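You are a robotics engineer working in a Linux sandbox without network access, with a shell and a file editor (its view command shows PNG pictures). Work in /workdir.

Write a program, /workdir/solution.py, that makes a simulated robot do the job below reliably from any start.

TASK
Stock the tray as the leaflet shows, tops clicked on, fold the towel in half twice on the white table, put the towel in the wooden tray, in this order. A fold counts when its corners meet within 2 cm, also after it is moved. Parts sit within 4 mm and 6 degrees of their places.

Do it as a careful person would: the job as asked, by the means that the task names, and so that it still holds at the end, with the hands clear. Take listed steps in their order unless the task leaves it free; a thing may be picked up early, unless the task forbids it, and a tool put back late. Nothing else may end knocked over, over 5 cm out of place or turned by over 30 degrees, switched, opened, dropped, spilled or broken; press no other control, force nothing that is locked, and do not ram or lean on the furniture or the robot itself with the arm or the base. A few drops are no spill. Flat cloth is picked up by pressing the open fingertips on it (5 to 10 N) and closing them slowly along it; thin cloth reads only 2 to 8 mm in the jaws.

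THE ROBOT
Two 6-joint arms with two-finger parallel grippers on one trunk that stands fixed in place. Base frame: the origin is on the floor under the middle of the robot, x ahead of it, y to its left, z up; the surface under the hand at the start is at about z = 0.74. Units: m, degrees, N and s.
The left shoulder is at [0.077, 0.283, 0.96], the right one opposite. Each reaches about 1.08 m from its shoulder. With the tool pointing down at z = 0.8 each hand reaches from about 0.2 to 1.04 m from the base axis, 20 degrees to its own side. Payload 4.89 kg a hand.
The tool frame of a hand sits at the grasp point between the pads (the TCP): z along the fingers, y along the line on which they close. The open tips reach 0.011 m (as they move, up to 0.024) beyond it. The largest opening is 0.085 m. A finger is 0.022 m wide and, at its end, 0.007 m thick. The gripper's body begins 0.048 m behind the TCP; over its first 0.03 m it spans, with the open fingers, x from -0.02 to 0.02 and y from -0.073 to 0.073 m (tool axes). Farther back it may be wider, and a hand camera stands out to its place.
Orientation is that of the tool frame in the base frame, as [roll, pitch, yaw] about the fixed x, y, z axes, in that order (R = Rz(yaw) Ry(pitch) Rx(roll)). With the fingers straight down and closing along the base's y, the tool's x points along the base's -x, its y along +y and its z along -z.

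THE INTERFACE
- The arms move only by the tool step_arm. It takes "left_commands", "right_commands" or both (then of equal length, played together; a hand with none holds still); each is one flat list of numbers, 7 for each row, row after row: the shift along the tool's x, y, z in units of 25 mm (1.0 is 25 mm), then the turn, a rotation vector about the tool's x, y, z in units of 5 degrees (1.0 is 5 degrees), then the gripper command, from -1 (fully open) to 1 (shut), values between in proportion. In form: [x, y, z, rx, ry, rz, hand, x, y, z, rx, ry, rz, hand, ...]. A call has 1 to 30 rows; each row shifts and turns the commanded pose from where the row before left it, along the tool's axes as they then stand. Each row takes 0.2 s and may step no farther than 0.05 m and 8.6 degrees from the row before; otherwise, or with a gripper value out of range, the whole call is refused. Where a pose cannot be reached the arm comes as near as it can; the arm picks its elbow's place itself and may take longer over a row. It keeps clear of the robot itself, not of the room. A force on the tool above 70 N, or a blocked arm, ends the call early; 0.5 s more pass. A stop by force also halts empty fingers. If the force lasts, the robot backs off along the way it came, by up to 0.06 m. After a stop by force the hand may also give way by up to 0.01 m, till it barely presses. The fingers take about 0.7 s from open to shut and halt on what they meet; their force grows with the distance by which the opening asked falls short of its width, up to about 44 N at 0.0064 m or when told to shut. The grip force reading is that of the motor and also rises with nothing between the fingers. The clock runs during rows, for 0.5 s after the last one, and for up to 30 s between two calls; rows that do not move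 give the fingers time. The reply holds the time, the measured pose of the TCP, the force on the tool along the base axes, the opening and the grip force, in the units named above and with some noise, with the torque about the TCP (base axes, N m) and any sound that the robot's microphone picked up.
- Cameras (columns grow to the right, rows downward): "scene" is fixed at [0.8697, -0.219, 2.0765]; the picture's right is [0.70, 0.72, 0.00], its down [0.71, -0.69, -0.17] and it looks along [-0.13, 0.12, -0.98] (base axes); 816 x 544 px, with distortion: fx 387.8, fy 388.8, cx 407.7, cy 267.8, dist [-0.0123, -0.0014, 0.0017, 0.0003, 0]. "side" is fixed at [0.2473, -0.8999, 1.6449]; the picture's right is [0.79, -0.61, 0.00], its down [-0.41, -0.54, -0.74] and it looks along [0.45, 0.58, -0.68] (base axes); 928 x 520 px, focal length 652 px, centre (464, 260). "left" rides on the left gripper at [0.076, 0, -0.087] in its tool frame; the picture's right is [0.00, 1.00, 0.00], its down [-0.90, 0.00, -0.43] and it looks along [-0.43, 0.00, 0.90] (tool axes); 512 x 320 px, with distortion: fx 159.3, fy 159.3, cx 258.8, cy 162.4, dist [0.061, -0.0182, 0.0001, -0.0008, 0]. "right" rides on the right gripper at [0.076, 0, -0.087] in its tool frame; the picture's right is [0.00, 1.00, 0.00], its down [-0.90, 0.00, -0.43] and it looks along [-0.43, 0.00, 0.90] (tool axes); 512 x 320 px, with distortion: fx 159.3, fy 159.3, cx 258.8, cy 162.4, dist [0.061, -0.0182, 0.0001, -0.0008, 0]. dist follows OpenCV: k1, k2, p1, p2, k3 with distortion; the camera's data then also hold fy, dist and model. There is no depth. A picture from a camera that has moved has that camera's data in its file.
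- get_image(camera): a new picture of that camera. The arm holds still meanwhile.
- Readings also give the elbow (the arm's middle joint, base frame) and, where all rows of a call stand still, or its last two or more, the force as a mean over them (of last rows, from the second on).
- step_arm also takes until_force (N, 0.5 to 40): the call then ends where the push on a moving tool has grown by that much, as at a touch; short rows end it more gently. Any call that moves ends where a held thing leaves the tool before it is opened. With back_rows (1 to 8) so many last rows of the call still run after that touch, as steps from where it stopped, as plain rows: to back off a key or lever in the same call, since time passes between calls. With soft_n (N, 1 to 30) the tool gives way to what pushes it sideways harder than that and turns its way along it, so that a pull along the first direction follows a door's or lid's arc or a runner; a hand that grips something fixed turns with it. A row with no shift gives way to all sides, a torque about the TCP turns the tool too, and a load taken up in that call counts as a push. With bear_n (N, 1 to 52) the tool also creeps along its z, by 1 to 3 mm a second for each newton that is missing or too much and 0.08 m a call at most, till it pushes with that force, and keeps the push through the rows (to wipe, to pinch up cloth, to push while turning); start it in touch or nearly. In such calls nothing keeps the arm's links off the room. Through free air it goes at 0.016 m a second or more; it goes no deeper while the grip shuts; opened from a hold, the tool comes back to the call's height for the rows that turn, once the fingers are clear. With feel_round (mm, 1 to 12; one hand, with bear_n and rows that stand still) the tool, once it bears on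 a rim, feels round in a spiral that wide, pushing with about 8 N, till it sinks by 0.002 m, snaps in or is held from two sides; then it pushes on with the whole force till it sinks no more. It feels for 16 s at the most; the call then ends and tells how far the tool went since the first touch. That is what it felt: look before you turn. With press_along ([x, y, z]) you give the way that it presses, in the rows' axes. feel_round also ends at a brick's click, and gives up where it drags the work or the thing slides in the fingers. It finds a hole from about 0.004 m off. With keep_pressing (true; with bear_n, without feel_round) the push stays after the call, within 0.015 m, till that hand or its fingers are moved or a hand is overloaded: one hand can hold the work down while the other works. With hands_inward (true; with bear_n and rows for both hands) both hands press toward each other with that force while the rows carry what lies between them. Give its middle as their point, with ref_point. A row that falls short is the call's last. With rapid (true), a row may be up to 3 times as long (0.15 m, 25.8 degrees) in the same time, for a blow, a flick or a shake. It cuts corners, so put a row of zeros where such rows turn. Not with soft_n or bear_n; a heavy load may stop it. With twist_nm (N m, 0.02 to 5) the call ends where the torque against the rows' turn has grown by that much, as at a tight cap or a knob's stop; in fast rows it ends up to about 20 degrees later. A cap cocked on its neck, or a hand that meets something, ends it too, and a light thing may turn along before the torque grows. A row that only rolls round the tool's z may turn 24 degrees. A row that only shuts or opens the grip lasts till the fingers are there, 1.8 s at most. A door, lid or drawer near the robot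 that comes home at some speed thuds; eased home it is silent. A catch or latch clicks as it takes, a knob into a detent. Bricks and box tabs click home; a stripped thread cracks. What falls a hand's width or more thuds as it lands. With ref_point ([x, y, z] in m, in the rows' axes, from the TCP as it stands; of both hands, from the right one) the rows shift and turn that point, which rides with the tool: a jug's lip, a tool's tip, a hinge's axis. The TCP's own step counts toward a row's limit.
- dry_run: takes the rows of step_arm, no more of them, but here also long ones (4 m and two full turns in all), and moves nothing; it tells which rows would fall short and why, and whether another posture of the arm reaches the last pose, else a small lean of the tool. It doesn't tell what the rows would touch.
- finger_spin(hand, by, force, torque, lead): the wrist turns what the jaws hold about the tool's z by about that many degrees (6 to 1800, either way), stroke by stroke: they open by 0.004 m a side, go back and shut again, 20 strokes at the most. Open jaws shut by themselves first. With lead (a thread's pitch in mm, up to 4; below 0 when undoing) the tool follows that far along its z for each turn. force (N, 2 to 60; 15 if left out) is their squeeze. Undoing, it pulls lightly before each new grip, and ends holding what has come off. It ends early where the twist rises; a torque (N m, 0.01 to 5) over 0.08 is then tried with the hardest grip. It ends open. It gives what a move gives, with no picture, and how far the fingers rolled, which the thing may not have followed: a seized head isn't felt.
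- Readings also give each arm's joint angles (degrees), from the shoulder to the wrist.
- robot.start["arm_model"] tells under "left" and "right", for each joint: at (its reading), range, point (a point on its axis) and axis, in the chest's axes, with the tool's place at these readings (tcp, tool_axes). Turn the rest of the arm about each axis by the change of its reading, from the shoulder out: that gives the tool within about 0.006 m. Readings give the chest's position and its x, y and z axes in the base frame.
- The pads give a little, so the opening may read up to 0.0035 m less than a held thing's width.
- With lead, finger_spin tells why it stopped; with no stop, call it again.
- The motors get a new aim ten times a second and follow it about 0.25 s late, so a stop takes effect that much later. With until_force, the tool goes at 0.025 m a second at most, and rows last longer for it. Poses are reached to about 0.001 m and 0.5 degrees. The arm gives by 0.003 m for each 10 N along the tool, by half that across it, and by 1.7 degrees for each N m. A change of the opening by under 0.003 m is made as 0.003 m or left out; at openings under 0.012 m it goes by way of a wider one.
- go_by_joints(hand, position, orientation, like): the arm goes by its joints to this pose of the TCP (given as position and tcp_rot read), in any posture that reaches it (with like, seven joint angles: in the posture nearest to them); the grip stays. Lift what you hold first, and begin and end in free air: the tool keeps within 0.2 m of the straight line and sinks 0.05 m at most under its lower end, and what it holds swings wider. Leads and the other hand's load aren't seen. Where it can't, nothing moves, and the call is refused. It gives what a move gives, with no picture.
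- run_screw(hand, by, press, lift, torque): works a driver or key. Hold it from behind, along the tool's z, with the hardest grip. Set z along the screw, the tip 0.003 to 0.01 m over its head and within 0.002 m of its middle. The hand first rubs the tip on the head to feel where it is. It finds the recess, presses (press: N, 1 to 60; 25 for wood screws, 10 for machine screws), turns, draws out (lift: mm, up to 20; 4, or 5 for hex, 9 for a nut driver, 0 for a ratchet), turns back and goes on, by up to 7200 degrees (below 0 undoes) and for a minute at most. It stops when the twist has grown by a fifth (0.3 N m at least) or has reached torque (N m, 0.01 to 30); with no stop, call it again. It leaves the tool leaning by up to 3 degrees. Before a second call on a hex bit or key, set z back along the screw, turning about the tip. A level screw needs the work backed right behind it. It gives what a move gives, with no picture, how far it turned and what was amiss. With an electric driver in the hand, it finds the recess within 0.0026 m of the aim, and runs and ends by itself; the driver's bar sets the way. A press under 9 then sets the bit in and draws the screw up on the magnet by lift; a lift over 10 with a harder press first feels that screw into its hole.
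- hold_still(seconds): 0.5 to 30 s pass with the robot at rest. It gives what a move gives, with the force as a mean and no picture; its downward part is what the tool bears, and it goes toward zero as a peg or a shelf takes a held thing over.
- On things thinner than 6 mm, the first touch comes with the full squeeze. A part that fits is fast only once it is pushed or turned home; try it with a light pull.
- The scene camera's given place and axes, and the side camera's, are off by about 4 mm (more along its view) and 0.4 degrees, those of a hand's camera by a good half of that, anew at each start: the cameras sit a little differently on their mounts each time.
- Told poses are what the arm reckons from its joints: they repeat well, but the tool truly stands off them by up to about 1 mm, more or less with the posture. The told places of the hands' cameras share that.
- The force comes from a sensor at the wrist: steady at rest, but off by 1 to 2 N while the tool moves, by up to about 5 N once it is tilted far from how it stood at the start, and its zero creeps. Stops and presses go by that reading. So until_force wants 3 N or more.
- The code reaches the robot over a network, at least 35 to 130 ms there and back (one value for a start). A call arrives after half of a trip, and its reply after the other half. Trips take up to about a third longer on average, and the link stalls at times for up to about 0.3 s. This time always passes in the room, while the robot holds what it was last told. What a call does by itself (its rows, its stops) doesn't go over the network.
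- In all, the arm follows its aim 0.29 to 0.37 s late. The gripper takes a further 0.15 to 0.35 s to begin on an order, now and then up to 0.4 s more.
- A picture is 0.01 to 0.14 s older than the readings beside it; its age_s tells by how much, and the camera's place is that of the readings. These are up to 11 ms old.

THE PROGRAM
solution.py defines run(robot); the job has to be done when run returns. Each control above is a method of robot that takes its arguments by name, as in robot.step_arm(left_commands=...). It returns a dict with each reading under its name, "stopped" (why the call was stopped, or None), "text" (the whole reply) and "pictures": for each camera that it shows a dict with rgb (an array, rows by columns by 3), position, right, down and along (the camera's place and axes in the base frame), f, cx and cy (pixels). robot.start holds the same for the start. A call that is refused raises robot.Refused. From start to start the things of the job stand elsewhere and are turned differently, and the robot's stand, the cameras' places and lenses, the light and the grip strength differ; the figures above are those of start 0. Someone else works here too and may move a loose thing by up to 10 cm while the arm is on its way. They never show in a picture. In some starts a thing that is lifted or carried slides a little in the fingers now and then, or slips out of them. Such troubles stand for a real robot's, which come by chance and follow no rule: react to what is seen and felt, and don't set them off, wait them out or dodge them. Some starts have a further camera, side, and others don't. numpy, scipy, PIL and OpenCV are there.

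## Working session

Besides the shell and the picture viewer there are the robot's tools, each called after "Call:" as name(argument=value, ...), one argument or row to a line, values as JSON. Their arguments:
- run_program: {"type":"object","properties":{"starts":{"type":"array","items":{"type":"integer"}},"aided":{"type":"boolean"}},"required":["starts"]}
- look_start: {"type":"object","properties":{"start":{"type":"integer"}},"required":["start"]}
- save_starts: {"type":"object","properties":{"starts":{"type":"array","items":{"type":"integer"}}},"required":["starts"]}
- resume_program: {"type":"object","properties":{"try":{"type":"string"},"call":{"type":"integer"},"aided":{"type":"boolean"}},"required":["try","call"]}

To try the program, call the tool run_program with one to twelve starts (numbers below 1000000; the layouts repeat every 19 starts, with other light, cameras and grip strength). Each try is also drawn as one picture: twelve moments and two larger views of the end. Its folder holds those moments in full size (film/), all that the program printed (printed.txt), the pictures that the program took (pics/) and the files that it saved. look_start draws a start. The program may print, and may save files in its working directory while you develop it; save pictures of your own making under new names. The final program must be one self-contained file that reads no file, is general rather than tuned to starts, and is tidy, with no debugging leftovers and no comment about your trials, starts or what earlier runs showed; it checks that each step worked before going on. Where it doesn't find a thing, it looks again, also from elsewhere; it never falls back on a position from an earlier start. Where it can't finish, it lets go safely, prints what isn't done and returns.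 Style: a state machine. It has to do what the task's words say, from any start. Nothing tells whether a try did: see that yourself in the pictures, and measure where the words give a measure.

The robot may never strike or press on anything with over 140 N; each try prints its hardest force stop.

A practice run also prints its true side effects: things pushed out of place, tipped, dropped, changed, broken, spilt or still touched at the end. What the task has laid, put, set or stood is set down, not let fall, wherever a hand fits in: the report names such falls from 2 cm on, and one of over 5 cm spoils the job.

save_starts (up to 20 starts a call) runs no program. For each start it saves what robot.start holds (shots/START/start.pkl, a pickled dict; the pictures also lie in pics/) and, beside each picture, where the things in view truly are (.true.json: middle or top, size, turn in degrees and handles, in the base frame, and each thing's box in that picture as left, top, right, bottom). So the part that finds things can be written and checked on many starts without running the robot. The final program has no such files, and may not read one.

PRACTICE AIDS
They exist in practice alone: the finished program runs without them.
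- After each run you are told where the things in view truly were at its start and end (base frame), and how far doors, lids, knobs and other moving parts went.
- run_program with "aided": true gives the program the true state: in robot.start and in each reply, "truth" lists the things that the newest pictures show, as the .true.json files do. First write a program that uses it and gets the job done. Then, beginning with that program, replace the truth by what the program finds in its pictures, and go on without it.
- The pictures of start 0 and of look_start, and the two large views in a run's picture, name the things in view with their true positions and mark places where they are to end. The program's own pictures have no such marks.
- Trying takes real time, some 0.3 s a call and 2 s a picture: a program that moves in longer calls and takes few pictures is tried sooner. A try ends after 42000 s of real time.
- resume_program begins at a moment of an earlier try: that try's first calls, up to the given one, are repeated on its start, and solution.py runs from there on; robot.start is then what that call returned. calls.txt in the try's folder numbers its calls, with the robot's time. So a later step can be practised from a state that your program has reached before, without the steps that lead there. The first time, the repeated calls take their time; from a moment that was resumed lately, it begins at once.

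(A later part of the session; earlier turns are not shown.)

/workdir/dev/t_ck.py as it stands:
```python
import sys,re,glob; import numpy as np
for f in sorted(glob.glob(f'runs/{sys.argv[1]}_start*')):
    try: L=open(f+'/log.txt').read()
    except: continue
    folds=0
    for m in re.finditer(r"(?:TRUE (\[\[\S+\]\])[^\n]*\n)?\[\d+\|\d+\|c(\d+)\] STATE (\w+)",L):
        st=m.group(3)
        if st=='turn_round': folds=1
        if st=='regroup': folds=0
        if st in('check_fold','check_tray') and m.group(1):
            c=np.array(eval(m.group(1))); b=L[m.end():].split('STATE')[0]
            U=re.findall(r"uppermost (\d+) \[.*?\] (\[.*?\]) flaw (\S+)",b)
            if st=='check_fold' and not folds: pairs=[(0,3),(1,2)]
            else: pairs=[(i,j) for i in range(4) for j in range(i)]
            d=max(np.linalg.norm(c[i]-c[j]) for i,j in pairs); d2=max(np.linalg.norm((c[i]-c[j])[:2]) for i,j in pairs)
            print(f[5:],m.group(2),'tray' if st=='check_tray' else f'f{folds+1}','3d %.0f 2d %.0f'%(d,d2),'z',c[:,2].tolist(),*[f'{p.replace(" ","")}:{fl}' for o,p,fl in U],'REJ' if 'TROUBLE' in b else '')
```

Call:
run_program(
  starts=[67,68,69,71,72,74,75,77,79,81,83,84],
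  aided=true,
)

```text
start 67: the program ran to its end; ended at 1669 s after 823 calls; force stops 0; side effects: class towel is still touched; picture: runs/029_start67/film.png
truly, at the start (base frame, m): oil cruet middle [0.626, 0.198, 0.791], turned 176.0 degrees; vinegar cruet middle [0.517, 0.104, 0.791], turned 28.0 degrees; salt shaker middle [0.861, 0.315, 0.77], turned -46.0 degrees; pepper shaker middle [0.732, 0.32, 0.77], turned -33.0 degrees; pourer middle [0.658, 0.321, 0.75], turned -26.0 degrees; pourer middle [0.741, 0.415, 0.75], turned 47.0 degrees; shaker top middle [0.555, 0.463, 0.748], turned 138.0 degrees; shaker top middle [0.819, 0.433, 0.748], turned 63.0 degrees; towel middle [0.712, 0.02, 0.761], its own corners [[0.675, -0.102, 0.741], [0.77, -0.051, 0.741], [0.819, 0.143, 0.761], [0.648, 0.066, 0.774]], 27% lying open; white table top [0.834, -0.07, 0.74], turned -90.0 degrees; wooden tray top [0.635, -0.365, 0.746], turned -90.0 degrees; pourer holder middle [0.584, 0.345, 0.75], turned -90.0 degrees; wooden tray middle [0.669, -0.365, 0.753], turned -90.0 degrees
truly, at the end (base frame, m): oil cruet middle [0.772, -0.265, 0.797], turned -170.0 degrees; vinegar cruet middle [0.772, -0.332, 0.797], turned 44.0 degrees; salt shaker middle [0.772, -0.398, 0.776], turned -27.0 degrees; pepper shaker middle [0.772, -0.464, 0.776], turned -17.0 degrees; pourer middle [0.772, -0.265, 0.862], turned 118.0 degrees; pourer middle [0.772, -0.332, 0.862], turned 153.0 degrees; shaker top middle [0.772, -0.464, 0.807], turned 145.0 degrees; shaker top middle [0.772, -0.398, 0.807], turned 79.0 degrees; towel middle [0.613, 0.021, 0.744], its own corners [[0.474, 0.115, 0.771], [0.758, 0.124, 0.742], [0.755, 0.134, 0.741], [0.475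, 0.12, 0.769]], 50% lying open; white table top [0.834, -0.07, 0.74], turned -90.0 degrees; wooden tray top [0.635, -0.365, 0.746], turned -90.0 degrees; pourer holder middle [0.584, 0.345, 0.75], turned -90.0 degrees; wooden tray middle [0.669, -0.365, 0.753], turned -90.0 degrees
the salt is not in the jaws
a hand did not get where it should (stopped in row 28 (left hand): the held thing left the tool; the commanded pose is now the measured one)
the corners of the fold do not meet
the corners of the fold do not meet
the towel got away on its way (None)
)["pictures"][camera]
                       ~~~~~~~~~~~~~~~~~~~~^^^^^^^^^^^^^^^
  File "solution.py", line 2123, in g
    if _time.time() - _T0 > _LIMIT[0]: raise TimeoutError('dev time limit')
                                       ^^^^^^^^^^^^^^^^^^^^^^^^^^^^^^^^^^^^
TimeoutError: dev time limit

start 68: the program ran to its end; ended at 1657 s after 847 calls; force stops 0; side effects: class towel is still touched; picture: runs/029_start68/film.png
truly, at the start (base frame, m): oil cruet middle [0.589, -0.002, 0.791], turned 178.0 degrees; vinegar cruet middle [0.716, 0.213, 0.791], turned 112.0 degrees; salt shaker middle [0.601, 0.193, 0.77], turned -156.0 degrees; pepper shaker middle [0.978, 0.245, 0.77], turned -63.0 degrees; pourer middle [0.583, 0.411, 0.75], turned 151.0 degrees; pourer middle [0.882, 0.254, 0.75], turned 8.0 degrees; shaker top middle [0.803, 0.297, 0.748], turned -170.0 degrees; shaker top middle [0.72, 0.305, 0.748], turned -45.0 degrees; towel middle [0.731, -0.011, 0.762], its own corners [[0.664, -0.118, 0.741], [0.763, -0.12, 0.748], [0.828, 0.11, 0.77], [0.638, 0.068, 0.743]], 25% lying open; white table top [0.834, -0.12, 0.74], turned -90.0 degrees; wooden tray top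 [0.635, -0.415, 0.746], turned -90.0 degrees; pourer holder middle [0.584, 0.295, 0.75], turned -90.0 degrees; wooden tray middle [0.669, -0.415, 0.753], turned -90.0 degrees
truly, at the end (base frame, m): oil cruet middle [0.771, -0.316, 0.797], turned -167.0 degrees; vinegar cruet middle [0.771, -0.382, 0.797], turned 128.0 degrees; salt shaker middle [0.772, -0.448, 0.776], turned -142.0 degrees; pepper shaker middle [0.772, -0.513, 0.776], turned -48.0 degrees; pourer middle [0.771, -0.382, 0.862], turned -173.0 degrees; pourer middle [0.771, -0.316, 0.862], turned 173.0 degrees; shaker top middle [0.772, -0.448, 0.807], turned -154.0 degrees; shaker top middle [0.772, -0.513, 0.807], turned -33.0 degrees; towel middle [0.782, 0.017, 1.437], its own corners [[0.767, 0.034, 1.251], [0.786, 0.076, 1.239], [0.733, 0.018, 1.408], [0.778, -0.012, 1.46]], 12% lying open; white table top [0.834, -0.12, 0.74], turned -90.0 degrees; wooden tray top [0.635, -0.415, 0.746], turned -90.0 degrees
the towel's side stays tucked in
the corners of the fold do not meet
whole job done at 1272
the corners of the fold do not meet
)["pictures"][camera]
                       ~~~~~~~~~~~~~~~~~~~~^^^^^^^^^^^^^^^
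  File "solution.py", line 2123, in g
    if _time.time() - _T0 > _LIMIT[0]: raise TimeoutError('dev time limit')
                                       ^^^^^^^^^^^^^^^^^^^^^^^^^^^^^^^^^^^^
TimeoutError: dev time limit

start 69: the program ran to its end; ended at 1511 s after 783 calls; force stops 0; side effects: class towel is still touched; picture: runs/029_start69/film.png
truly, at the start (base frame, m): oil cruet middle [0.489, 0.054, 0.791], turned -68.0 degrees; vinegar cruet middle [0.69, 0.225, 0.791], turned 166.0 degrees; salt shaker middle [0.631, 0.333, 0.77], turned 21.0 degrees; pepper shaker middle [0.495, 0.217, 0.77], turned -127.0 degrees; pourer middle [0.467, 0.309, 0.75], turned -150.0 degrees; pourer middle [0.781, 0.265, 0.75], turned 140.0 degrees; shaker top middle [0.846, 0.372, 0.748], turned -134.0 degrees; shaker top middle [0.493, 0.387, 0.748], turned 7.0 degrees; towel middle [0.635, -0.045, 0.762], its own corners [[0.573, -0.157, 0.741], [0.661, -0.163, 0.744], [0.748, 0.086, 0.761], [0.543, 0.052, 0.742]], 28% lying open; white table top [0.784, -0.12, 0.74], turned -90.0 degrees; wooden tray top [0.585, -0.415, 0.746], turned -90.0 degrees; pourer holder middle [0.534, 0.295, 0.75], turned -90.0 degrees; wooden tray middle [0.619, -0.415, 0.753], turned -90.0 degrees; leaflet middle [0.925, -0.245, 0.873], turned -87.0 degrees
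truly, at the end (base frame, m): oil cruet middle [0.722, -0.316, 0.797], turned -53.0 degrees; vinegar cruet middle [0.722, -0.382, 0.797], turned -178.0 degrees; salt shaker middle [0.722, -0.448, 0.776], turned 37.0 degrees; pepper shaker middle [0.722, -0.514, 0.776], turned -113.0 degrees; pourer middle [0.722, -0.382, 0.862], turned -171.0 degrees; pourer middle [0.722, -0.316, 0.862], turned -171.0 degrees; shaker top middle [0.722, -0.448, 0.807], turned -105.0 degrees; shaker top middle [0.722, -0.514, 0.807], turned 38.0 degrees; towel middle [0.628, -0.037, 0.878], its own corners [[0.62, -0.136, 0.951], [0.603, -0.132, 0.939], [0.616, -0.14, 0.946], [0.618, -0.136, 0.951]], 7% lying open; white table top [0.784, -0.12, 0.74], turned -90.0 degrees; wooden tray top [0.585, -0.415, 0.746], turned -90.0 degrees; pourer holder middle [0.534, 0.295, 0.75], turned -90.0 degrees; leaflet middle [0.925, -0.245, 0.873], turned -87.0 degrees; wooden tray middle [0.619, -0.415, 0.753], turned -90.0 degrees
the towel's near edge does not lie as it should
the towel got away on its way (stopped in row 15 (right hand): the held thing left the tool; the commanded pose is now the measured one)
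the towel got away on its way (stopped in row 15 (right hand): the held thing left the tool; the commanded pose is now the measured one)
no corner of the towel could be taken
the towel got away on its way (stopped in row 15 (left hand): the held thing left the tool; the commanded pose is now the measured one)
ptions))
                             ~~~~~~~~~~~~~~~~~~~^^^^^^^^^^^^^^^^^^^^^^^
  File "solution.py", line 2123, in g
    if _time.time() - _T0 > _LIMIT[0]: raise TimeoutError('dev time limit')
                                       ^^^^^^^^^^^^^^^^^^^^^^^^^^^^^^^^^^^^
TimeoutError: dev time limit

start 71: the program ran to its end; ended at 1644 s after 852 calls; force stops 0; side effects: class towel is still touched; picture: runs/029_start71/film.png
truly, at the start (base frame, m): oil cruet middle [0.578, 0.384, 0.791], turned -61.0 degrees; vinegar cruet middle [0.54, 0.063, 0.791], turned -174.0 degrees; salt shaker middle [0.746, 0.232, 0.77], turned 151.0 degrees; pepper shaker middle [0.832, 0.41, 0.77], turned -59.0 degrees; pourer middle [0.867, 0.216, 0.75], turned 96.0 degrees; pourer middle [0.57, 0.231, 0.75], turned -74.0 degrees; shaker top middle [0.913, 0.31, 0.748], turned 172.0 degrees; shaker top middle [0.758, 0.402, 0.748], turned -119.0 degrees; towel middle [0.726, -0.041, 0.76], its own corners [[0.702, -0.166, 0.741], [0.782, -0.143, 0.746], [0.804, 0.113, 0.764], [0.62, -0.023, 0.76]], 27% lying open; white table top [0.834, -0.12, 0.74], turned -90.0 degrees; wooden tray top [0.635, -0.415, 0.746], turned -90.0 degrees; pourer holder middle [0.584, 0.295, 0.75], turned -90.0 degrees; wooden tray middle [0.669, -0.415, 0.753], turned -90.0 degrees; leaflet middle [0.988, -0.374, 0.873], turned -95.0 degrees
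truly, at the end (base frame, m): oil cruet middle [0.772, -0.315, 0.797], turned -46.0 degrees; vinegar cruet middle [0.772, -0.382, 0.797], turned -158.0 degrees; salt shaker middle [0.772, -0.447, 0.776], turned 167.0 degrees; pepper shaker middle [0.772, -0.513, 0.776], turned -45.0 degrees; pourer middle [0.772, -0.315, 0.862], turned 172.0 degrees; pourer middle [0.772, -0.382, 0.862], turned -170.0 degrees; shaker top middle [0.772, -0.447, 0.807], turned -169.0 degrees; shaker top middle [0.772, -0.513, 0.807], turned -113.0 degrees; towel middle [0.764, 0.037, 0.796], its own corners [[0.689, 0.18, 0.741], [0.75, 0.282, 0.866], [0.667, -0.075, 0.741], [0.771, -0.196, 0.829]], 31% lying open; white table top [0.834, -0.12, 0.74], turned -90.0 degrees; wooden tray top [0.635, -0.415, 0.746], turned -90.0 degrees; pourer holder middle [0.584, 0.295, 0.75], turned -90.0 degrees; wooden tray middle [0.669, -0.415, 0.753], turned -90.0 degrees; leaflet middle [0.988, -0.374, 0.873], turned -95.0 degrees
the top has been moved
the top is not where it was
whole job done at 955
the hands do not hold a short edge of the towel
the corners of the fold do not meet
no corner of the towel could be taken
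the hands do not hold a short edge of the towel
)["pictures"][camera]
                       ~~~~~~~~~~~~~~~~~~~~^^^^^^^^^^^^^^^
  File "solution.py", line 2123, in g
    if _time.time() - _T0 > _LIMIT[0]: raise TimeoutError('dev time limit')
                                       ^^^^^^^^^^^^^^^^^^^^^^^^^^^^^^^^^^^^
TimeoutError: dev time limit

start 72: the program ran to its end; ended at 1661 s after 818 calls; force stops 0; side effects: class towel is still touched; picture: runs/029_start72/film.png
truly, at the start (base frame, m): oil cruet middle [0.985, 0.317, 0.791], turned 157.0 degrees; vinegar cruet middle [0.88, 0.341, 0.791], turned 140.0 degrees; salt shaker middle [0.671, 0.272, 0.77], turned 28.0 degrees; pepper shaker middle [0.595, 0.081, 0.77], turned -128.0 degrees; pourer middle [0.578, 0.413, 0.75], turned 147.0 degrees; pourer middle [0.883, 0.203, 0.751], turned -84.0 degrees; shaker top middle [0.675, 0.444, 0.748], turned -48.0 degrees; shaker top middle [0.799, 0.376, 0.748], turned 57.0 degrees; towel middle [0.763, 0.07, 0.761], its own corners [[0.723, -0.056, 0.741], [0.802, 0.003, 0.741], [0.87, 0.181, 0.741], [0.704, 0.09, 0.777]], 27% lying open; white table top [0.884, -0.07, 0.74], turned -90.0 degrees; wooden tray top [0.685, -0.365, 0.746], turned -90.0 degrees; pourer holder middle [0.634, 0.345, 0.75], turned -90.0 degrees; wooden tray middle [0.719, -0.365, 0.753], turned -90.0 degrees
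truly, at the end (base frame, m): oil cruet middle [0.822, -0.266, 0.797], turned 173.0 degrees; vinegar cruet middle [0.821, -0.332, 0.797], turned 155.0 degrees; salt shaker middle [0.822, -0.398, 0.776], turned 43.0 degrees; pepper shaker middle [0.822, -0.464, 0.776], turned -113.0 degrees; pourer middle [0.821, -0.332, 0.862], turned -119.0 degrees; pourer middle [0.822, -0.266, 0.862], turned -171.0 degrees; shaker top middle [0.822, -0.464, 0.807], turned -36.0 degrees; shaker top middle [0.822, -0.398, 0.807], turned 71.0 degrees; towel middle [0.643, 0.019, 0.745], its own corners [[0.522, -0.138, 0.741], [0.518, 0.151, 0.724], [0.592, 0.142, 0.743], [0.708, -0.047, 0.757]], 46% lying open; white table top [0.884, -0.07, 0.74], turned -90.0 degrees; wooden tray top [0.685, -0.365, 0.746], turned -90.0 degrees; pourer holder middle [0.634, 0.345, 0.75], turned -90.0 degrees; wooden tray middle [0.719, -0.365, 0.753], turned -90.0 degrees
the pourer has been moved
the corners of the fold do not meet
whole job done at 1225
the towel's side stays tucked in
the towel got away on its way (stopped in row 16 (left hand): the held thing left the tool; the commanded pose is now the measured one)
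ptions))
                             ~~~~~~~~~~~~~~~~~~~^^^^^^^^^^^^^^^^^^^^^^^
  File "solution.py", line 2123, in g
    if _time.time() - _T0 > _LIMIT[0]: raise TimeoutError('dev time limit')
                                       ^^^^^^^^^^^^^^^^^^^^^^^^^^^^^^^^^^^^
TimeoutError: dev time limit

start 74: the program ran to its end; ended at 1713 s after 917 calls; force stops 0; side effects: class towel is still touched; picture: runs/029_start74/film.png
truly, at the start (base frame, m): oil cruet middle [0.445, 0.514, 0.791], turned 60.0 degrees; vinegar cruet middle [0.825, 0.256, 0.791], turned -82.0 degrees; salt shaker middle [0.443, 0.268, 0.77], turned 106.0 degrees; pepper shaker middle [0.589, 0.487, 0.77], turned 96.0 degrees; pourer middle [0.575, 0.362, 0.75], turned 119.0 degrees; pourer middle [0.433, 0.357, 0.75], turned 52.0 degrees; shaker top middle [0.819, 0.374, 0.748], turned 71.0 degrees; shaker top middle [0.749, 0.221, 0.748], turned -5.0 degrees; towel middle [0.613, 0.035, 0.763], its own corners [[0.578, -0.082, 0.741], [0.653, -0.017, 0.741], [0.698, 0.154, 0.767], [0.58, 0.059, 0.777]], 22% lying open; white table top [0.734, -0.02, 0.74], turned -90.0 degrees; wooden tray top [0.535, -0.315, 0.746], turned -90.0 degrees; pourer holder middle [0.484, 0.395, 0.75], turned -90.0 degrees; wooden tray middle [0.569, -0.315, 0.753], turned -90.0 degrees
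truly, at the end (base frame, m): oil cruet middle [0.67, -0.216, 0.797], turned 76.0 degrees; vinegar cruet middle [0.67, -0.282, 0.797], turned -65.0 degrees; salt shaker middle [0.672, -0.347, 0.776], turned 121.0 degrees; pepper shaker middle [0.672, -0.414, 0.776], turned 111.0 degrees; pourer middle [0.67, -0.216, 0.862], turned 170.0 degrees; pourer middle [0.67, -0.282, 0.862], turned 151.0 degrees; shaker top middle [0.672, -0.414, 0.807], turned 90.0 degrees; shaker top middle [0.672, -0.347, 0.807], turned 13.0 degrees; towel middle [0.628, -0.322, 0.859], its own corners [[0.616, -0.421, 0.928], [0.616, -0.419, 0.935], [0.616, -0.419, 0.938], [0.616, -0.418, 0.926]], 8% lying open; white table top [0.734, -0.02, 0.74], turned -90.0 degrees; wooden tray top [0.535, -0.315, 0.746], turned -90.0 degrees; wooden tray middle [0.569, -0.315, 0.753], turned -90.0 degrees; leaflet middle [0.922, -0.211, 0.873], turned -99.0 degrees
the towel got away on its way (stopped in row 4 (right hand): the held thing left the tool; the commanded pose is now the measured one)
whole job done at 1052
the towel's side stays tucked in
the towel got away on its way (stopped in row 22 (right hand): the held thing left the tool; the commanded pose is now the measured one)
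the towel got away on its way (None)
ptions))
                             ~~~~~~~~~~~~~~~~~~~^^^^^^^^^^^^^^^^^^^^^^^
  File "solution.py", line 2123, in g
    if _time.time() - _T0 > _LIMIT[0]: raise TimeoutError('dev time limit')
                                       ^^^^^^^^^^^^^^^^^^^^^^^^^^^^^^^^^^^^
TimeoutError: dev time limit

start 75: the program ran to its end; ended at 1702 s after 852 calls; force stops 0; side effects: class towel is still touched; picture: runs/029_start75/film.png
truly, at the start (base frame, m): oil cruet middle [0.617, 0.049, 0.791], turned 135.0 degrees; vinegar cruet middle [0.907, 0.076, 0.791], turned -123.0 degrees; salt shaker middle [0.648, 0.143, 0.77], turned -16.0 degrees; pepper shaker middle [0.971, 0.366, 0.77], turned -43.0 degrees; pourer middle [0.588, 0.314, 0.75], turned 127.0 degrees; pourer middle [0.938, 0.266, 0.75], turned 130.0 degrees; shaker top middle [0.746, 0.347, 0.748], turned -46.0 degrees; shaker top middle [0.867, 0.183, 0.748], turned 162.0 degrees; towel middle [0.763, 0.02, 0.761], its own corners [[0.723, -0.106, 0.741], [0.802, -0.047, 0.741], [0.87, 0.131, 0.741], [0.704, 0.04, 0.777]], 27% lying open; white table top [0.884, -0.12, 0.74], turned -90.0 degrees; wooden tray top [0.685, -0.415, 0.746], turned -90.0 degrees; pourer holder middle [0.648, 0.298, 0.75], turned -92.0 degrees; wooden tray middle [0.719, -0.415, 0.753], turned -90.0 degrees
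truly, at the end (base frame, m): oil cruet middle [0.822, -0.316, 0.797], turned 150.0 degrees; vinegar cruet middle [0.822, -0.382, 0.797], turned -108.0 degrees; salt shaker middle [0.822, -0.449, 0.776], turned -2.0 degrees; pepper shaker middle [0.822, -0.514, 0.776], turned -28.0 degrees; pourer middle [0.822, -0.382, 0.862], turned 100.0 degrees; pourer middle [0.822, -0.316, 0.862], turned 172.0 degrees; shaker top middle [0.822, -0.514, 0.807], turned -36.0 degrees; shaker top middle [0.822, -0.449, 0.807], turned 175.0 degrees; towel middle [0.725, 0.042, 1.185], its own corners [[0.736, 0.055, 1.118], [0.707, -0.069, 1.105], [0.703, 0.096, 1.176], [0.738, 0.109, 1.25]], 18% lying open; white table top [0.884, -0.12, 0.74], turned -90.0 degrees; wooden tray top [0.685, -0.415, 0.746], turned -90.0 degrees
the top has been moved
the corners of the fold do not meet
the towel's near edge does not lie as it should
the towel's side stays tucked in
the towel got away on its way (stopped in row 18 (left hand): the held thing left the tool; the commanded pose is now the measured one)
the corners of the fold do not meet
the towel's side stays tucked in
ptions))
                             ~~~~~~~~~~~~~~~~~~~^^^^^^^^^^^^^^^^^^^^^^^
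  File "solution.py", line 2123, in g
    if _time.time() - _T0 > _LIMIT[0]: raise TimeoutError('dev time limit')
                                       ^^^^^^^^^^^^^^^^^^^^^^^^^^^^^^^^^^^^
TimeoutError: dev time limit

start 77: the program ran to its end; ended at 1705 s after 878 calls; force stops 0; side effects: none; picture: runs/029_start77/film.png
truly, at the start (base frame, m): oil cruet middle [0.703, 0.537, 0.791], turned 29.0 degrees; vinegar cruet middle [0.661, 0.291, 0.791], turned 114.0 degrees; salt shaker middle [0.627, 0.528, 0.77], turned 64.0 degrees; pepper shaker middle [0.926, 0.526, 0.77], turned -91.0 degrees; pourer middle [0.669, 0.357, 0.75], turned -114.0 degrees; pourer middle [0.566, 0.343, 0.75], turned 164.0 degrees; shaker top middle [0.793, 0.456, 0.748], turned 33.0 degrees; shaker top middle [0.874, 0.35, 0.748], turned -27.0 degrees; towel middle [0.723, 0.095, 0.76], its own corners [[0.738, -0.029, 0.741], [0.795, 0.055, 0.741], [0.803, 0.218, 0.741], [0.573, 0.114, 0.742]], 29% lying open; white table top [0.884, 0.03, 0.74], turned -90.0 degrees; wooden tray top [0.685, -0.265, 0.746], turned -90.0 degrees; pourer holder middle [0.634, 0.445, 0.75], turned -90.0 degrees; wooden tray middle [0.719, -0.265, 0.753], turned -90.0 degrees
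truly, at the end (base frame, m): oil cruet middle [0.822, -0.167, 0.797], turned 43.0 degrees; vinegar cruet middle [0.822, -0.232, 0.797], turned 132.0 degrees; salt shaker middle [0.822, -0.298, 0.776], turned 80.0 degrees; pepper shaker middle [0.822, -0.364, 0.776], turned -57.0 degrees; pourer middle [0.822, -0.232, 0.862], turned -150.0 degrees; pourer middle [0.822, -0.167, 0.862], turned -169.0 degrees; shaker top middle [0.822, -0.364, 0.807], turned 51.0 degrees; shaker top middle [0.822, -0.298, 0.807], turned -12.0 degrees; towel middle [0.686, -0.249, 0.75], its own corners [[0.612, -0.143, 0.755], [0.613, -0.149, 0.756], [0.617, -0.15, 0.756], [0.613, -0.148, 0.747]], 26% lying open; white table top [0.884, 0.03, 0.74], turned -90.0 degrees; wooden tray top [0.686, -0.266, 0.746], turned -90.0 degrees
a hand did not get where it should (stopped in row 20 (right hand): the held thing left the tool; the commanded pose is now the measured one)
the corners of the fold do not meet
the corners of the fold do not meet
the towel got away on its way (stopped in row 11 (left hand): the held thing left the tool; the commanded pose is now the measured one)
whole job done at 1702

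start 79: the program ran to its end; ended at 1621 s after 820 calls; force stops 0; side effects: class towel is still touched; picture: runs/029_start79/film.png
truly, at the start (base frame, m): oil cruet middle [0.581, 0.152, 0.791], turned 176.0 degrees; vinegar cruet middle [0.51, 0.206, 0.791], turned -77.0 degrees; salt shaker middle [0.926, 0.135, 0.77], turned -90.0 degrees; pepper shaker middle [0.507, 0.385, 0.77], turned 2.0 degrees; pourer middle [0.601, 0.436, 0.75], turned 146.0 degrees; pourer middle [0.438, 0.206, 0.75], turned -179.0 degrees; shaker top middle [0.816, 0.172, 0.748], turned 141.0 degrees; shaker top middle [0.816, 0.328, 0.748], turned 159.0 degrees; towel middle [0.581, -0.039, 0.763], its own corners [[0.563, -0.152, 0.741], [0.649, -0.088, 0.741], [0.644, 0.097, 0.769], [0.516, -0.048, 0.743]], 23% lying open; white table top [0.784, -0.12, 0.74], turned -90.0 degrees; wooden tray top [0.585, -0.415, 0.746], turned -90.0 degrees; wooden tray middle [0.619, -0.415, 0.753], turned -90.0 degrees; leaflet middle [0.91, -0.223, 0.873], turned -90.0 degrees; pourer holder middle [0.534, 0.295, 0.75], turned -90.0 degrees
truly, at the end (base frame, m): oil cruet middle [0.721, -0.316, 0.797], turned -170.0 degrees; vinegar cruet middle [0.721, -0.382, 0.797], turned -62.0 degrees; salt shaker middle [0.722, -0.449, 0.776], turned -78.0 degrees; pepper shaker middle [0.722, -0.513, 0.776], turned 16.0 degrees; pourer middle [0.721, -0.382, 0.862], turned 172.0 degrees; pourer middle [0.721, -0.316, 0.862], turned -172.0 degrees; shaker top middle [0.722, -0.449, 0.807], turned 155.0 degrees; shaker top middle [0.722, -0.513, 0.807], turned 171.0 degrees; towel middle [0.748, 0.052, 1.361], its own corners [[0.716, 0.021, 1.516], [0.715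, 0.037, 1.568], [0.685, 0.079, 1.135], [0.712, 0.129, 1.184]], 7% lying open; white table top [0.784, -0.12, 0.74], turned -90.0 degrees; wooden tray top [0.585, -0.415, 0.746], turned -90.0 degrees
the towel's near edge does not lie as it should
the corners of the fold do not meet
the corners of the fold do not meet
)["pictures"][camera]
                       ~~~~~~~~~~~~~~~~~~~~^^^^^^^^^^^^^^^
  File "solution.py", line 2123, in g
    if _time.time() - _T0 > _LIMIT[0]: raise TimeoutError('dev time limit')
                                       ^^^^^^^^^^^^^^^^^^^^^^^^^^^^^^^^^^^^
TimeoutError: dev time limit

start 81: the program ran to its end; ended at 1548 s after 769 calls; force stops 0; side effects: class towel is still touched; picture: runs/029_start81/film.png
truly, at the start (base frame, m): oil cruet middle [0.769, 0.565, 0.791], turned -82.0 degrees; vinegar cruet middle [0.589, 0.377, 0.791], turned 71.0 degrees; salt shaker middle [1.025, 0.258, 0.77], turned 67.0 degrees; pepper shaker middle [0.83, 0.358, 0.77], turned -9.0 degrees; pourer middle [0.616, 0.203, 0.75], turned -146.0 degrees; pourer middle [0.616, 0.545, 0.75], turned -176.0 degrees; shaker top middle [0.928, 0.443, 0.748], turned 96.0 degrees; shaker top middle [0.717, 0.346, 0.748], turned -67.0 degrees; towel middle [0.797, 0.125, 0.761], its own corners [[0.777, 0.0, 0.741], [0.854, 0.068, 0.741], [0.861, 0.256, 0.769], [0.767, 0.119, 0.749]], 23% lying open; white table top [0.884, 0.03, 0.74], turned -90.0 degrees; wooden tray top [0.685, -0.265, 0.746], turned -90.0 degrees; pourer holder middle [0.634, 0.445, 0.75], turned -90.0 degrees; wooden tray middle [0.719, -0.265, 0.753], turned -90.0 degrees
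truly, at the end (base frame, m): oil cruet middle [0.822, -0.166, 0.797], turned -69.0 degrees; vinegar cruet middle [0.822, -0.231, 0.797], turned 84.0 degrees; salt shaker middle [0.822, -0.298, 0.776], turned 82.0 degrees; pepper shaker middle [0.822, -0.364, 0.776], turned 7.0 degrees; pourer middle [0.822, -0.166, 0.862], turned -173.0 degrees; pourer middle [0.822, -0.231, 0.862], turned -170.0 degrees; shaker top middle [0.822, -0.364, 0.807], turned 114.0 degrees; shaker top middle [0.822, -0.298, 0.807], turned -52.0 degrees; towel middle [0.535, 0.128, 1.019], its own corners [[0.518, 0.265, 1.242], [0.534, -0.017, 1.242], [0.553, -0.002, 0.797], [0.526, 0.274, 0.803]], 5% lying open; white table top [0.884, 0.03, 0.74], turned -90.0 degrees; wooden tray top [0.686, -0.265, 0.746], turned -90.0 degrees
whole job done at 927
no corner of the towel could be taken
the hands do not hold a short edge of the towel
the towel got away on its way (None)
ptions))
                             ~~~~~~~~~~~~~~~~~~~^^^^^^^^^^^^^^^^^^^^^^^
  File "solution.py", line 2123, in g
    if _time.time() - _T0 > _LIMIT[0]: raise TimeoutError('dev time limit')
                                       ^^^^^^^^^^^^^^^^^^^^^^^^^^^^^^^^^^^^
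TimeoutError: dev time limit

start 83: the program ran to its end; ended at 1721 s after 869 calls; force stops 0; side effects: class towel is still touched; picture: runs/029_start83/film.png
truly, at the start (base frame, m): oil cruet middle [0.682, 0.476, 0.791], turned -171.0 degrees; vinegar cruet middle [1.092, 0.124, 0.791], turned -23.0 degrees; salt shaker middle [0.679, 0.099, 0.77], turned -128.0 degrees; pepper shaker middle [0.924, 0.233, 0.77], turned -47.0 degrees; pourer middle [0.633, 0.27, 0.75], turned -118.0 degrees; pourer middle [0.767, 0.473, 0.75], turned -166.0 degrees; shaker top middle [0.748, 0.265, 0.748], turned 127.0 degrees; shaker top middle [0.915, 0.335, 0.748], turned 39.0 degrees; towel middle [0.791, 0.012, 0.762], its own corners [[0.776, -0.121, 0.741], [0.851, -0.051, 0.741], [0.875, 0.16, 0.741], [0.653, 0.069, 0.794]], 31% lying open; white table top [0.934, -0.07, 0.74], turned -90.0 degrees; wooden tray top [0.735, -0.365, 0.746], turned -90.0 degrees; pourer holder middle [0.684, 0.345, 0.75], turned -90.0 degrees; wooden tray middle [0.769, -0.365, 0.753], turned -90.0 degrees
truly, at the end (base frame, m): oil cruet middle [0.874, -0.268, 0.797], turned -156.0 degrees; vinegar cruet middle [0.873, -0.334, 0.797], turned -10.0 degrees; salt shaker middle [0.872, -0.399, 0.776], turned -4.0 degrees; pepper shaker middle [0.872, -0.465, 0.776], turned -30.0 degrees; pourer middle [0.874, -0.268, 0.862], turned -173.0 degrees; pourer middle [0.873, -0.334, 0.862], turned 170.0 degrees; shaker top middle [0.872, -0.399, 0.807], turned 163.0 degrees; shaker top middle [0.872, -0.465, 0.807], turned 54.0 degrees; towel middle [0.76, 0.101, 1.46], its own corners [[0.758, 0.151, 1.29], [0.728, 0.142, 1.45], [0.717, 0.062,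 1.499], [0.774, 0.025, 1.35]], 11% lying open; white table top [0.934, -0.07, 0.74], turned -90.0 degrees; wooden tray top [0.736, -0.365, 0.746], turned -91.0 degrees
the towel did not come up in the jaws
the pepper is not where it was
whole job done at 1062
the corners of the fold do not meet
the towel's near edge does not lie as it should
)["pictures"][camera]
                       ~~~~~~~~~~~~~~~~~~~~^^^^^^^^^^^^^^^
  File "solution.py", line 2123, in g
    if _time.time() - _T0 > _LIMIT[0]: raise TimeoutError('dev time limit')
                                       ^^^^^^^^^^^^^^^^^^^^^^^^^^^^^^^^^^^^
TimeoutError: dev time limit

start 84: the program ran to its end; ended at 1553 s after 779 calls; force stops 0; side effects: class towel is still touched; picture: runs/029_start84/film.png
truly, at the start (base frame, m): oil cruet middle [0.45, 0.249, 0.791], turned 31.0 degrees; vinegar cruet middle [0.613, 0.311, 0.791], turned -50.0 degrees; salt shaker middle [0.883, 0.236, 0.77], turned -88.0 degrees; pepper shaker middle [0.693, 0.323, 0.77], turned 93.0 degrees; pourer middle [0.456, 0.448, 0.75], turned 47.0 degrees; pourer middle [0.512, 0.279, 0.75], turned -173.0 degrees; shaker top middle [0.484, 0.517, 0.748], turned 43.0 degrees; shaker top middle [0.771, 0.418, 0.748], turned -160.0 degrees; towel middle [0.607, 0.068, 0.764], its own corners [[0.552, -0.048, 0.745], [0.65, -0.006, 0.741], [0.713, 0.191, 0.741], [0.573, 0.106, 0.773]], 25% lying open; white table top [0.734, -0.02, 0.74], turned -90.0 degrees; wooden tray top [0.535, -0.315, 0.746], turned -90.0 degrees; pourer holder middle [0.484, 0.395, 0.75], turned -90.0 degrees; leaflet middle [0.911, -0.157, 0.873], turned -85.0 degrees; wooden tray middle [0.569, -0.315, 0.753], turned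 -90.0 degrees
truly, at the end (base frame, m): oil cruet middle [0.671, -0.216, 0.797], turned 44.0 degrees; vinegar cruet middle [0.671, -0.281, 0.797], turned -35.0 degrees; salt shaker middle [0.672, -0.347, 0.776], turned -69.0 degrees; pepper shaker middle [0.671, -0.414, 0.776], turned 109.0 degrees; pourer middle [0.671, -0.281, 0.862], turned 171.0 degrees; pourer middle [0.671, -0.216, 0.862], turned -175.0 degrees; shaker top middle [0.671, -0.414, 0.807], turned 63.0 degrees; shaker top middle [0.672, -0.347, 0.807], turned -142.0 degrees; towel middle [0.591, 0.054, 0.746], its own corners [[0.449, -0.076, 0.741], [0.473, 0.219, 0.741], [0.635, 0.129, 0.761], [0.592, -0.095, 0.773]], 49% lying open; white table top [0.734, -0.02, 0.74], turned -90.0 degrees; wooden tray top [0.535, -0.315, 0.746], turned -90.0 degrees; wooden tray middle [0.569, -0.315, 0.753], turned -90.0 degrees; pourer holder middle [0.484, 0.395, 0.75], turned -90.0 degrees; leaflet middle [0.911, -0.157, 0.873], turned -85.0 degrees
the top has been moved
the towel's side stays tucked in
the towel got away on its way (None)
whole job done at 1149
no corner of the towel could be taken
ptions))
                             ~~~~~~~~~~~~~~~~~~~^^^^^^^^^^^^^^^^^^^^^^^
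  File "solution.py", line 2123, in g
    if _time.time() - _T0 > _LIMIT[0]: raise TimeoutError('dev time limit')
                                       ^^^^^^^^^^^^^^^^^^^^^^^^^^^^^^^^^^^^
TimeoutError: dev time limit
```

```bash
cd /workdir; python dev/flow.py 029 | cut -c1-900; python dev/t_ck.py 029
```

```text
start67  G321 htshtshtsht D389 sht D408 F414 S424 L434 E438 O455 FOLD462 ck !meet !meet | G482 htsht D519 F525 S535 L555 E559 O576 L584 E588 O605 FOLD612 ck !meet !meet | G636 htsht D674 F680 S690 !away !away !away |ht D717 F723 S733 L743 E747 O771 FOLD778 ck TURN802 E807 
start68  G288 htsht D327 F333 S343 !tuck !tuck |ht D378 F384 S394 L404 E408 O432 FOLD439 ck !meet !meet | G463 htsht D500 F506 S516 L526 E530 O554 FOLD561 ck TURN581 E586 O603 FOLD610 ck E623 STOW640 ct646 | G660 htshtsht D712 F718 S728 L748 E752 O776 L784 E788 O805 FOLD812 ck !meet !meet | G832 ht
start69  G281 htsht D319 F325 S335 L345 E349 O380 FOLD387 ck TURN407 E412 O429 FOLD436 !edge !edge | G449 hts!away |httts!away |httshtshtshtsht!nocorner !nocorner | G601 hts!away |ht D638 F644 S654 L664 E668 O692 FOLD699 ck TURN723 E728 O745 FOLD752 ck E765 STOW782 
start71  G321 htsht D359 F365 S375 L395 E399 O423 FOLD430 ck TURN450 E455 O472 FOLD479 ck E492 STOW509 ct515 | G529 htsht D567 F573 S583 !short !short |ht D611 F617 S627 L637 E641 O658 FOLD665 ck !meet !meet | G685 htshtshtttt!nocorner !nocorner | G760 htsht D798 F804 S819 !short !short |ht D847 
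start72  G310 htsht D348 F354 S364 L374 E378 O402 FOLD409 ck !meet !meet | G429 htsht D467 F473 S483 L493 E497 O521 FOLD528 ck TURN548 E553 O570 FOLD577 ck E590 STOW607 ct613 | G627 htshtsht D679 F685 S695 !tuck !tuck |ht D730 !away !away |htshtsht D775 F781 S791 L801 E805 
start74  G303 htsht D340 F346 S356 L366 E370 O396 !away !away |ht D411 F417 S427 L437 E441 O460 FOLD467 ck TURN487 E492 O511 FOLD518 ck E531 STOW550 ct556 | G570 htsht D607 F613 S623 !tuck !tuck |ht D658 !away !away |ht D673 F679 S689 L699 E703 E731 O750 !away !away |ht D765 F771 S781 L791 E795 O821 FOLD828 ck TURN852 E857 O876 FOLD883 ck E896 STOW915 
start75  G329 htsht D368 F374 S384 L394 E398 O429 L437 E441 O458 FOLD465 ck !meet !meet | G485 htsht D523 F529 S539 L549 E553 O570 FOLD577 !edge !edge |ht D597 F603 S613 !tuck !tuck |ht D648 !away !away |ht D663 F669 S679 L689 E693 O717 FOLD724 ck !meet !meet | G744 htsht D781 F787 S797 !tuck !tuck |ht D832 shts
start77  G350 htsht D388 F394 S404 L414 E418 O442 FOLD449 ck !meet !meet | G469 htsht D506 F512 S522 L532 E536 O553 FOLD560 ck !meet !meet | G580 htshtshtsht D647 F653 S663 L673 E677 O701 !away !away |ht D716 F722 S732 L742 E746 O763 FOLD770 ck TURN790 E795 O812 FOLD819 ck E832 STOW856 ct862 FIN876 
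start79  G273 htshtsht D327 F333 S343 L363 E367 O384 FOLD391 ck TURN411 E416 O433 FOLD440 !edge !edge | G454 htshtsht D506 F512 S522 L542 E546 O570 FOLD577 ck TURN597 E602 O619 FOLD626 ck !meet !meet | G639 htshtsht D691 F697 S707 L717 E721 O738 FOLD745 ck !meet !meet | G765 htshtshtsh
start81  G285 htshtsht D337 F343 S353 L363 E367 O391 FOLD398 ck TURN418 E423 O440 FOLD447 ck E460 STOW477 ct483 | G497 httshtshtshtsht!nocorner !nocorner | G588 htsht D626 F632 S642 !short !short |ht D670 F676 S686 !away !away !away |ht D703 F709 S719 L739 E743 O767 
start83  G363 htsht D401 F407 S417 L427 E431 O455 FOLD462 ck TURN486 E491 O508 FOLD515 ck E528 STOW552 ct558 | G572 htshtsht D624 F630 S640 L650 E654 O678 FOLD685 ck !meet !meet | G709 htsht D747 F753 S763 L783 E787 O811 L819 E823 !edge !edge | G827 httsht
start84  G303 htshtsht D355 F361 S371 !tuck !tuck |ht D406 F412 S422 !away !away !away |ht D439 F445 S455 L475 E479 O498 FOLD505 ck TURN525 E530 O548 FOLD555 ck E568 STOW586 ct592 | G606 htshtshtshtshtsht!nocorner !nocorner | G698 htshtsht D752 F758 S768 L778 
029_start67 478 f1 3d 30 2d 30 z [1, 1, 3, 3] [39,15]:24 [15,8]:323 REJ
029_start67 632 f1 3d 31 2d 30 z [1, 8, 4, 4] [8,15]:18 [15,39]:631 REJ
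029_start67 798 f1 3d 11 2d 11 z [8, 2, 1, 2] [39,30]:0 [30,8]:0 
029_start68 459 f1 3d 31 2d 31 z [2, 8, 1, 2] [8,30]:181 [30,39]:210 REJ
029_start68 577 f1 3d 5 2d 4 z [3, 3, 1, 1] [39,30]:0 [30,8]:0 
029_start68 619 f2 3d 6 2d 5 z [5, 1, 2, 3] [35,58]:0 [57,39]:0 
029_start68 646 tray 3d 7 2d 5 z [13, 7, 9, 10] [35,58]:0 [57,39]:0 
029_start68 828 f1 3d 31 2d 31 z [1, 1, 3, 3] [39,15]:591 [15,8]:12 REJ
029_start69 403 f1 3d 13 2d 12 z [3, 5, 2, 1] [8,30]:0 [30,39]:0 
029_start69 719 f1 3d 14 2d 6 z [8, 14, 1, 4] [8,30]:0 [30,39]:0 
029_start69 761 f2 3d 9 2d 5 z [9, 1, 2, 7] [40,58]:0 [59,34]:0 
029_start71 446 f1 3d 5 2d 5 z [3, 2, 1, 1] [39,30]:0 [30,8]:0 
029_start71 488 f2 3d 8 2d 7 z [6, 2, 3, 5] [33,59]:0 [59,39]:0 
029_start71 515 tray 3d 11 2d 10 z [12, 8, 10, 11] [33,59]:0 [59,39]:0 
029_start71 681 f1 3d 9 2d 9 z [3, 2, 1, 1] [39,30]:0 [30,8]:0 REJ
029_start72 425 f1 3d 14 2d 14 z [6, 3, 1, 3] [39,30]:0 [30,8]:0 REJ
029_start72 544 f1 3d 10 2d 9 z [6, 4, 1, 3] [39,30]:0 [30,8]:0 
029_start72 586 f2 3d 11 2d 7 z [11, 2, 3, 6] [37,58]:20 [58,36]:0 
029_start72 613 tray 3d 15 2d 7 z [21, 8, 10, 12] [37,58]:8 [58,36]:0 
029_start74 483 f1 3d 7 2d 3 z [3, 7, 1, 1] [8,30]:0 [30,39]:0 
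029_start74 527 f2 3d 10 2d 9 z [7, 1, 3, 4] [40,60]:0 [61,36]:42 
029_start74 556 tray 3d 11 2d 9 z [13, 7, 8, 10] [40,60]:0 [61,36]:37 
029_start74 848 f1 3d 11 2d 10 z [6, 1, 2, 10] [39,15]:0 [15,8]:0 
029_start74 892 f2 3d 7 2d 7 z [2, 4, 5, 1] [56,40]:0 [40,17]:0 
029_start75 481 f1 3d 31 2d 31 z [3, 3, 1, 3] [39,30]:208 [30,8]:170 REJ
029_start75 740 f1 3d 12 2d 12 z [6, 3, 1, 1] [8,30]:3 [30,39]:0 REJ
029_start77 465 f1 3d 32 2d 31 z [7, 1, 4, 4] [39,15]:37 [15,8]:320 REJ
029_start77 576 f1 3d 16 2d 16 z [6, 2, 1, 4] [39,30]:0 [30,8]:0 REJ
029_start77 786 f1 3d 10 2d 10 z [1, 3, 3, 4] [8,15]:0 [15,39]:0 
029_start77 828 f2 3d 13 2d 13 z [6, 7, 7, 1] [22,41]:53 [41,52]:0 
029_start77 862 tray 3d 10 2d 9 z [15, 16, 16, 7] [22,41]:58 [41,52]:0 
029_start79 407 f1 3d 6 2d 6 z [2, 2, 1, 1] [39,30]:0 [30,8]:0 
029_start79 593 f1 3d 12 2d 12 z [1, 1, 2, 3] [8,15]:0 [15,39]:0 
029_start79 635 f2 3d 10 2d 10 z [3, 5, 6, 1] [28,40]:28 [40,46]:29 REJ
029_start79 761 f1 3d 33 2d 33 z [1, 1, 3, 5] [39,15]:8 [15,8]:72 REJ
029_start81 414 f1 3d 5 2d 5 z [1, 3, 1, 1] [39,30]:0 [30,8]:0 
029_start81 456 f2 3d 7 2d 4 z [6, 1, 3, 4] [35,59]:3 [59,39]:0 
029_start81 483 tray 3d 8 2d 6 z [12, 7, 9, 11] [35,59]:0 [59,39]:0 
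029_start83 482 f1 3d 5 2d 5 z [7, 3, 4, 8] [8,15]:0 [15,39]:0 
029_start83 524 f2 3d 16 2d 14 z [2, 7, 8, 1] [20,40]:6 [41,53]:0 
029_start83 558 tray 3d 13 2d 11 z [9, 14, 15, 7] [20,40]:64 [41,53]:0 
029_start83 705 f1 3d 10 2d 9 z [7, 5, 1, 1] [8,30]:0 [30,39]:1 REJ
029_start84 521 f1 3d 10 2d 9 z [1, 1, 4, 3] [8,15]:0 [15,39]:0 
029_start84 564 f2 3d 17 2d 16 z [3, 4, 8, 1] [24,39]:25 [40,50]:0 
029_start84 592 tray 3d 12 2d 12 z [9, 10, 12, 7] [24,39]:39 [40,50]:0 
```

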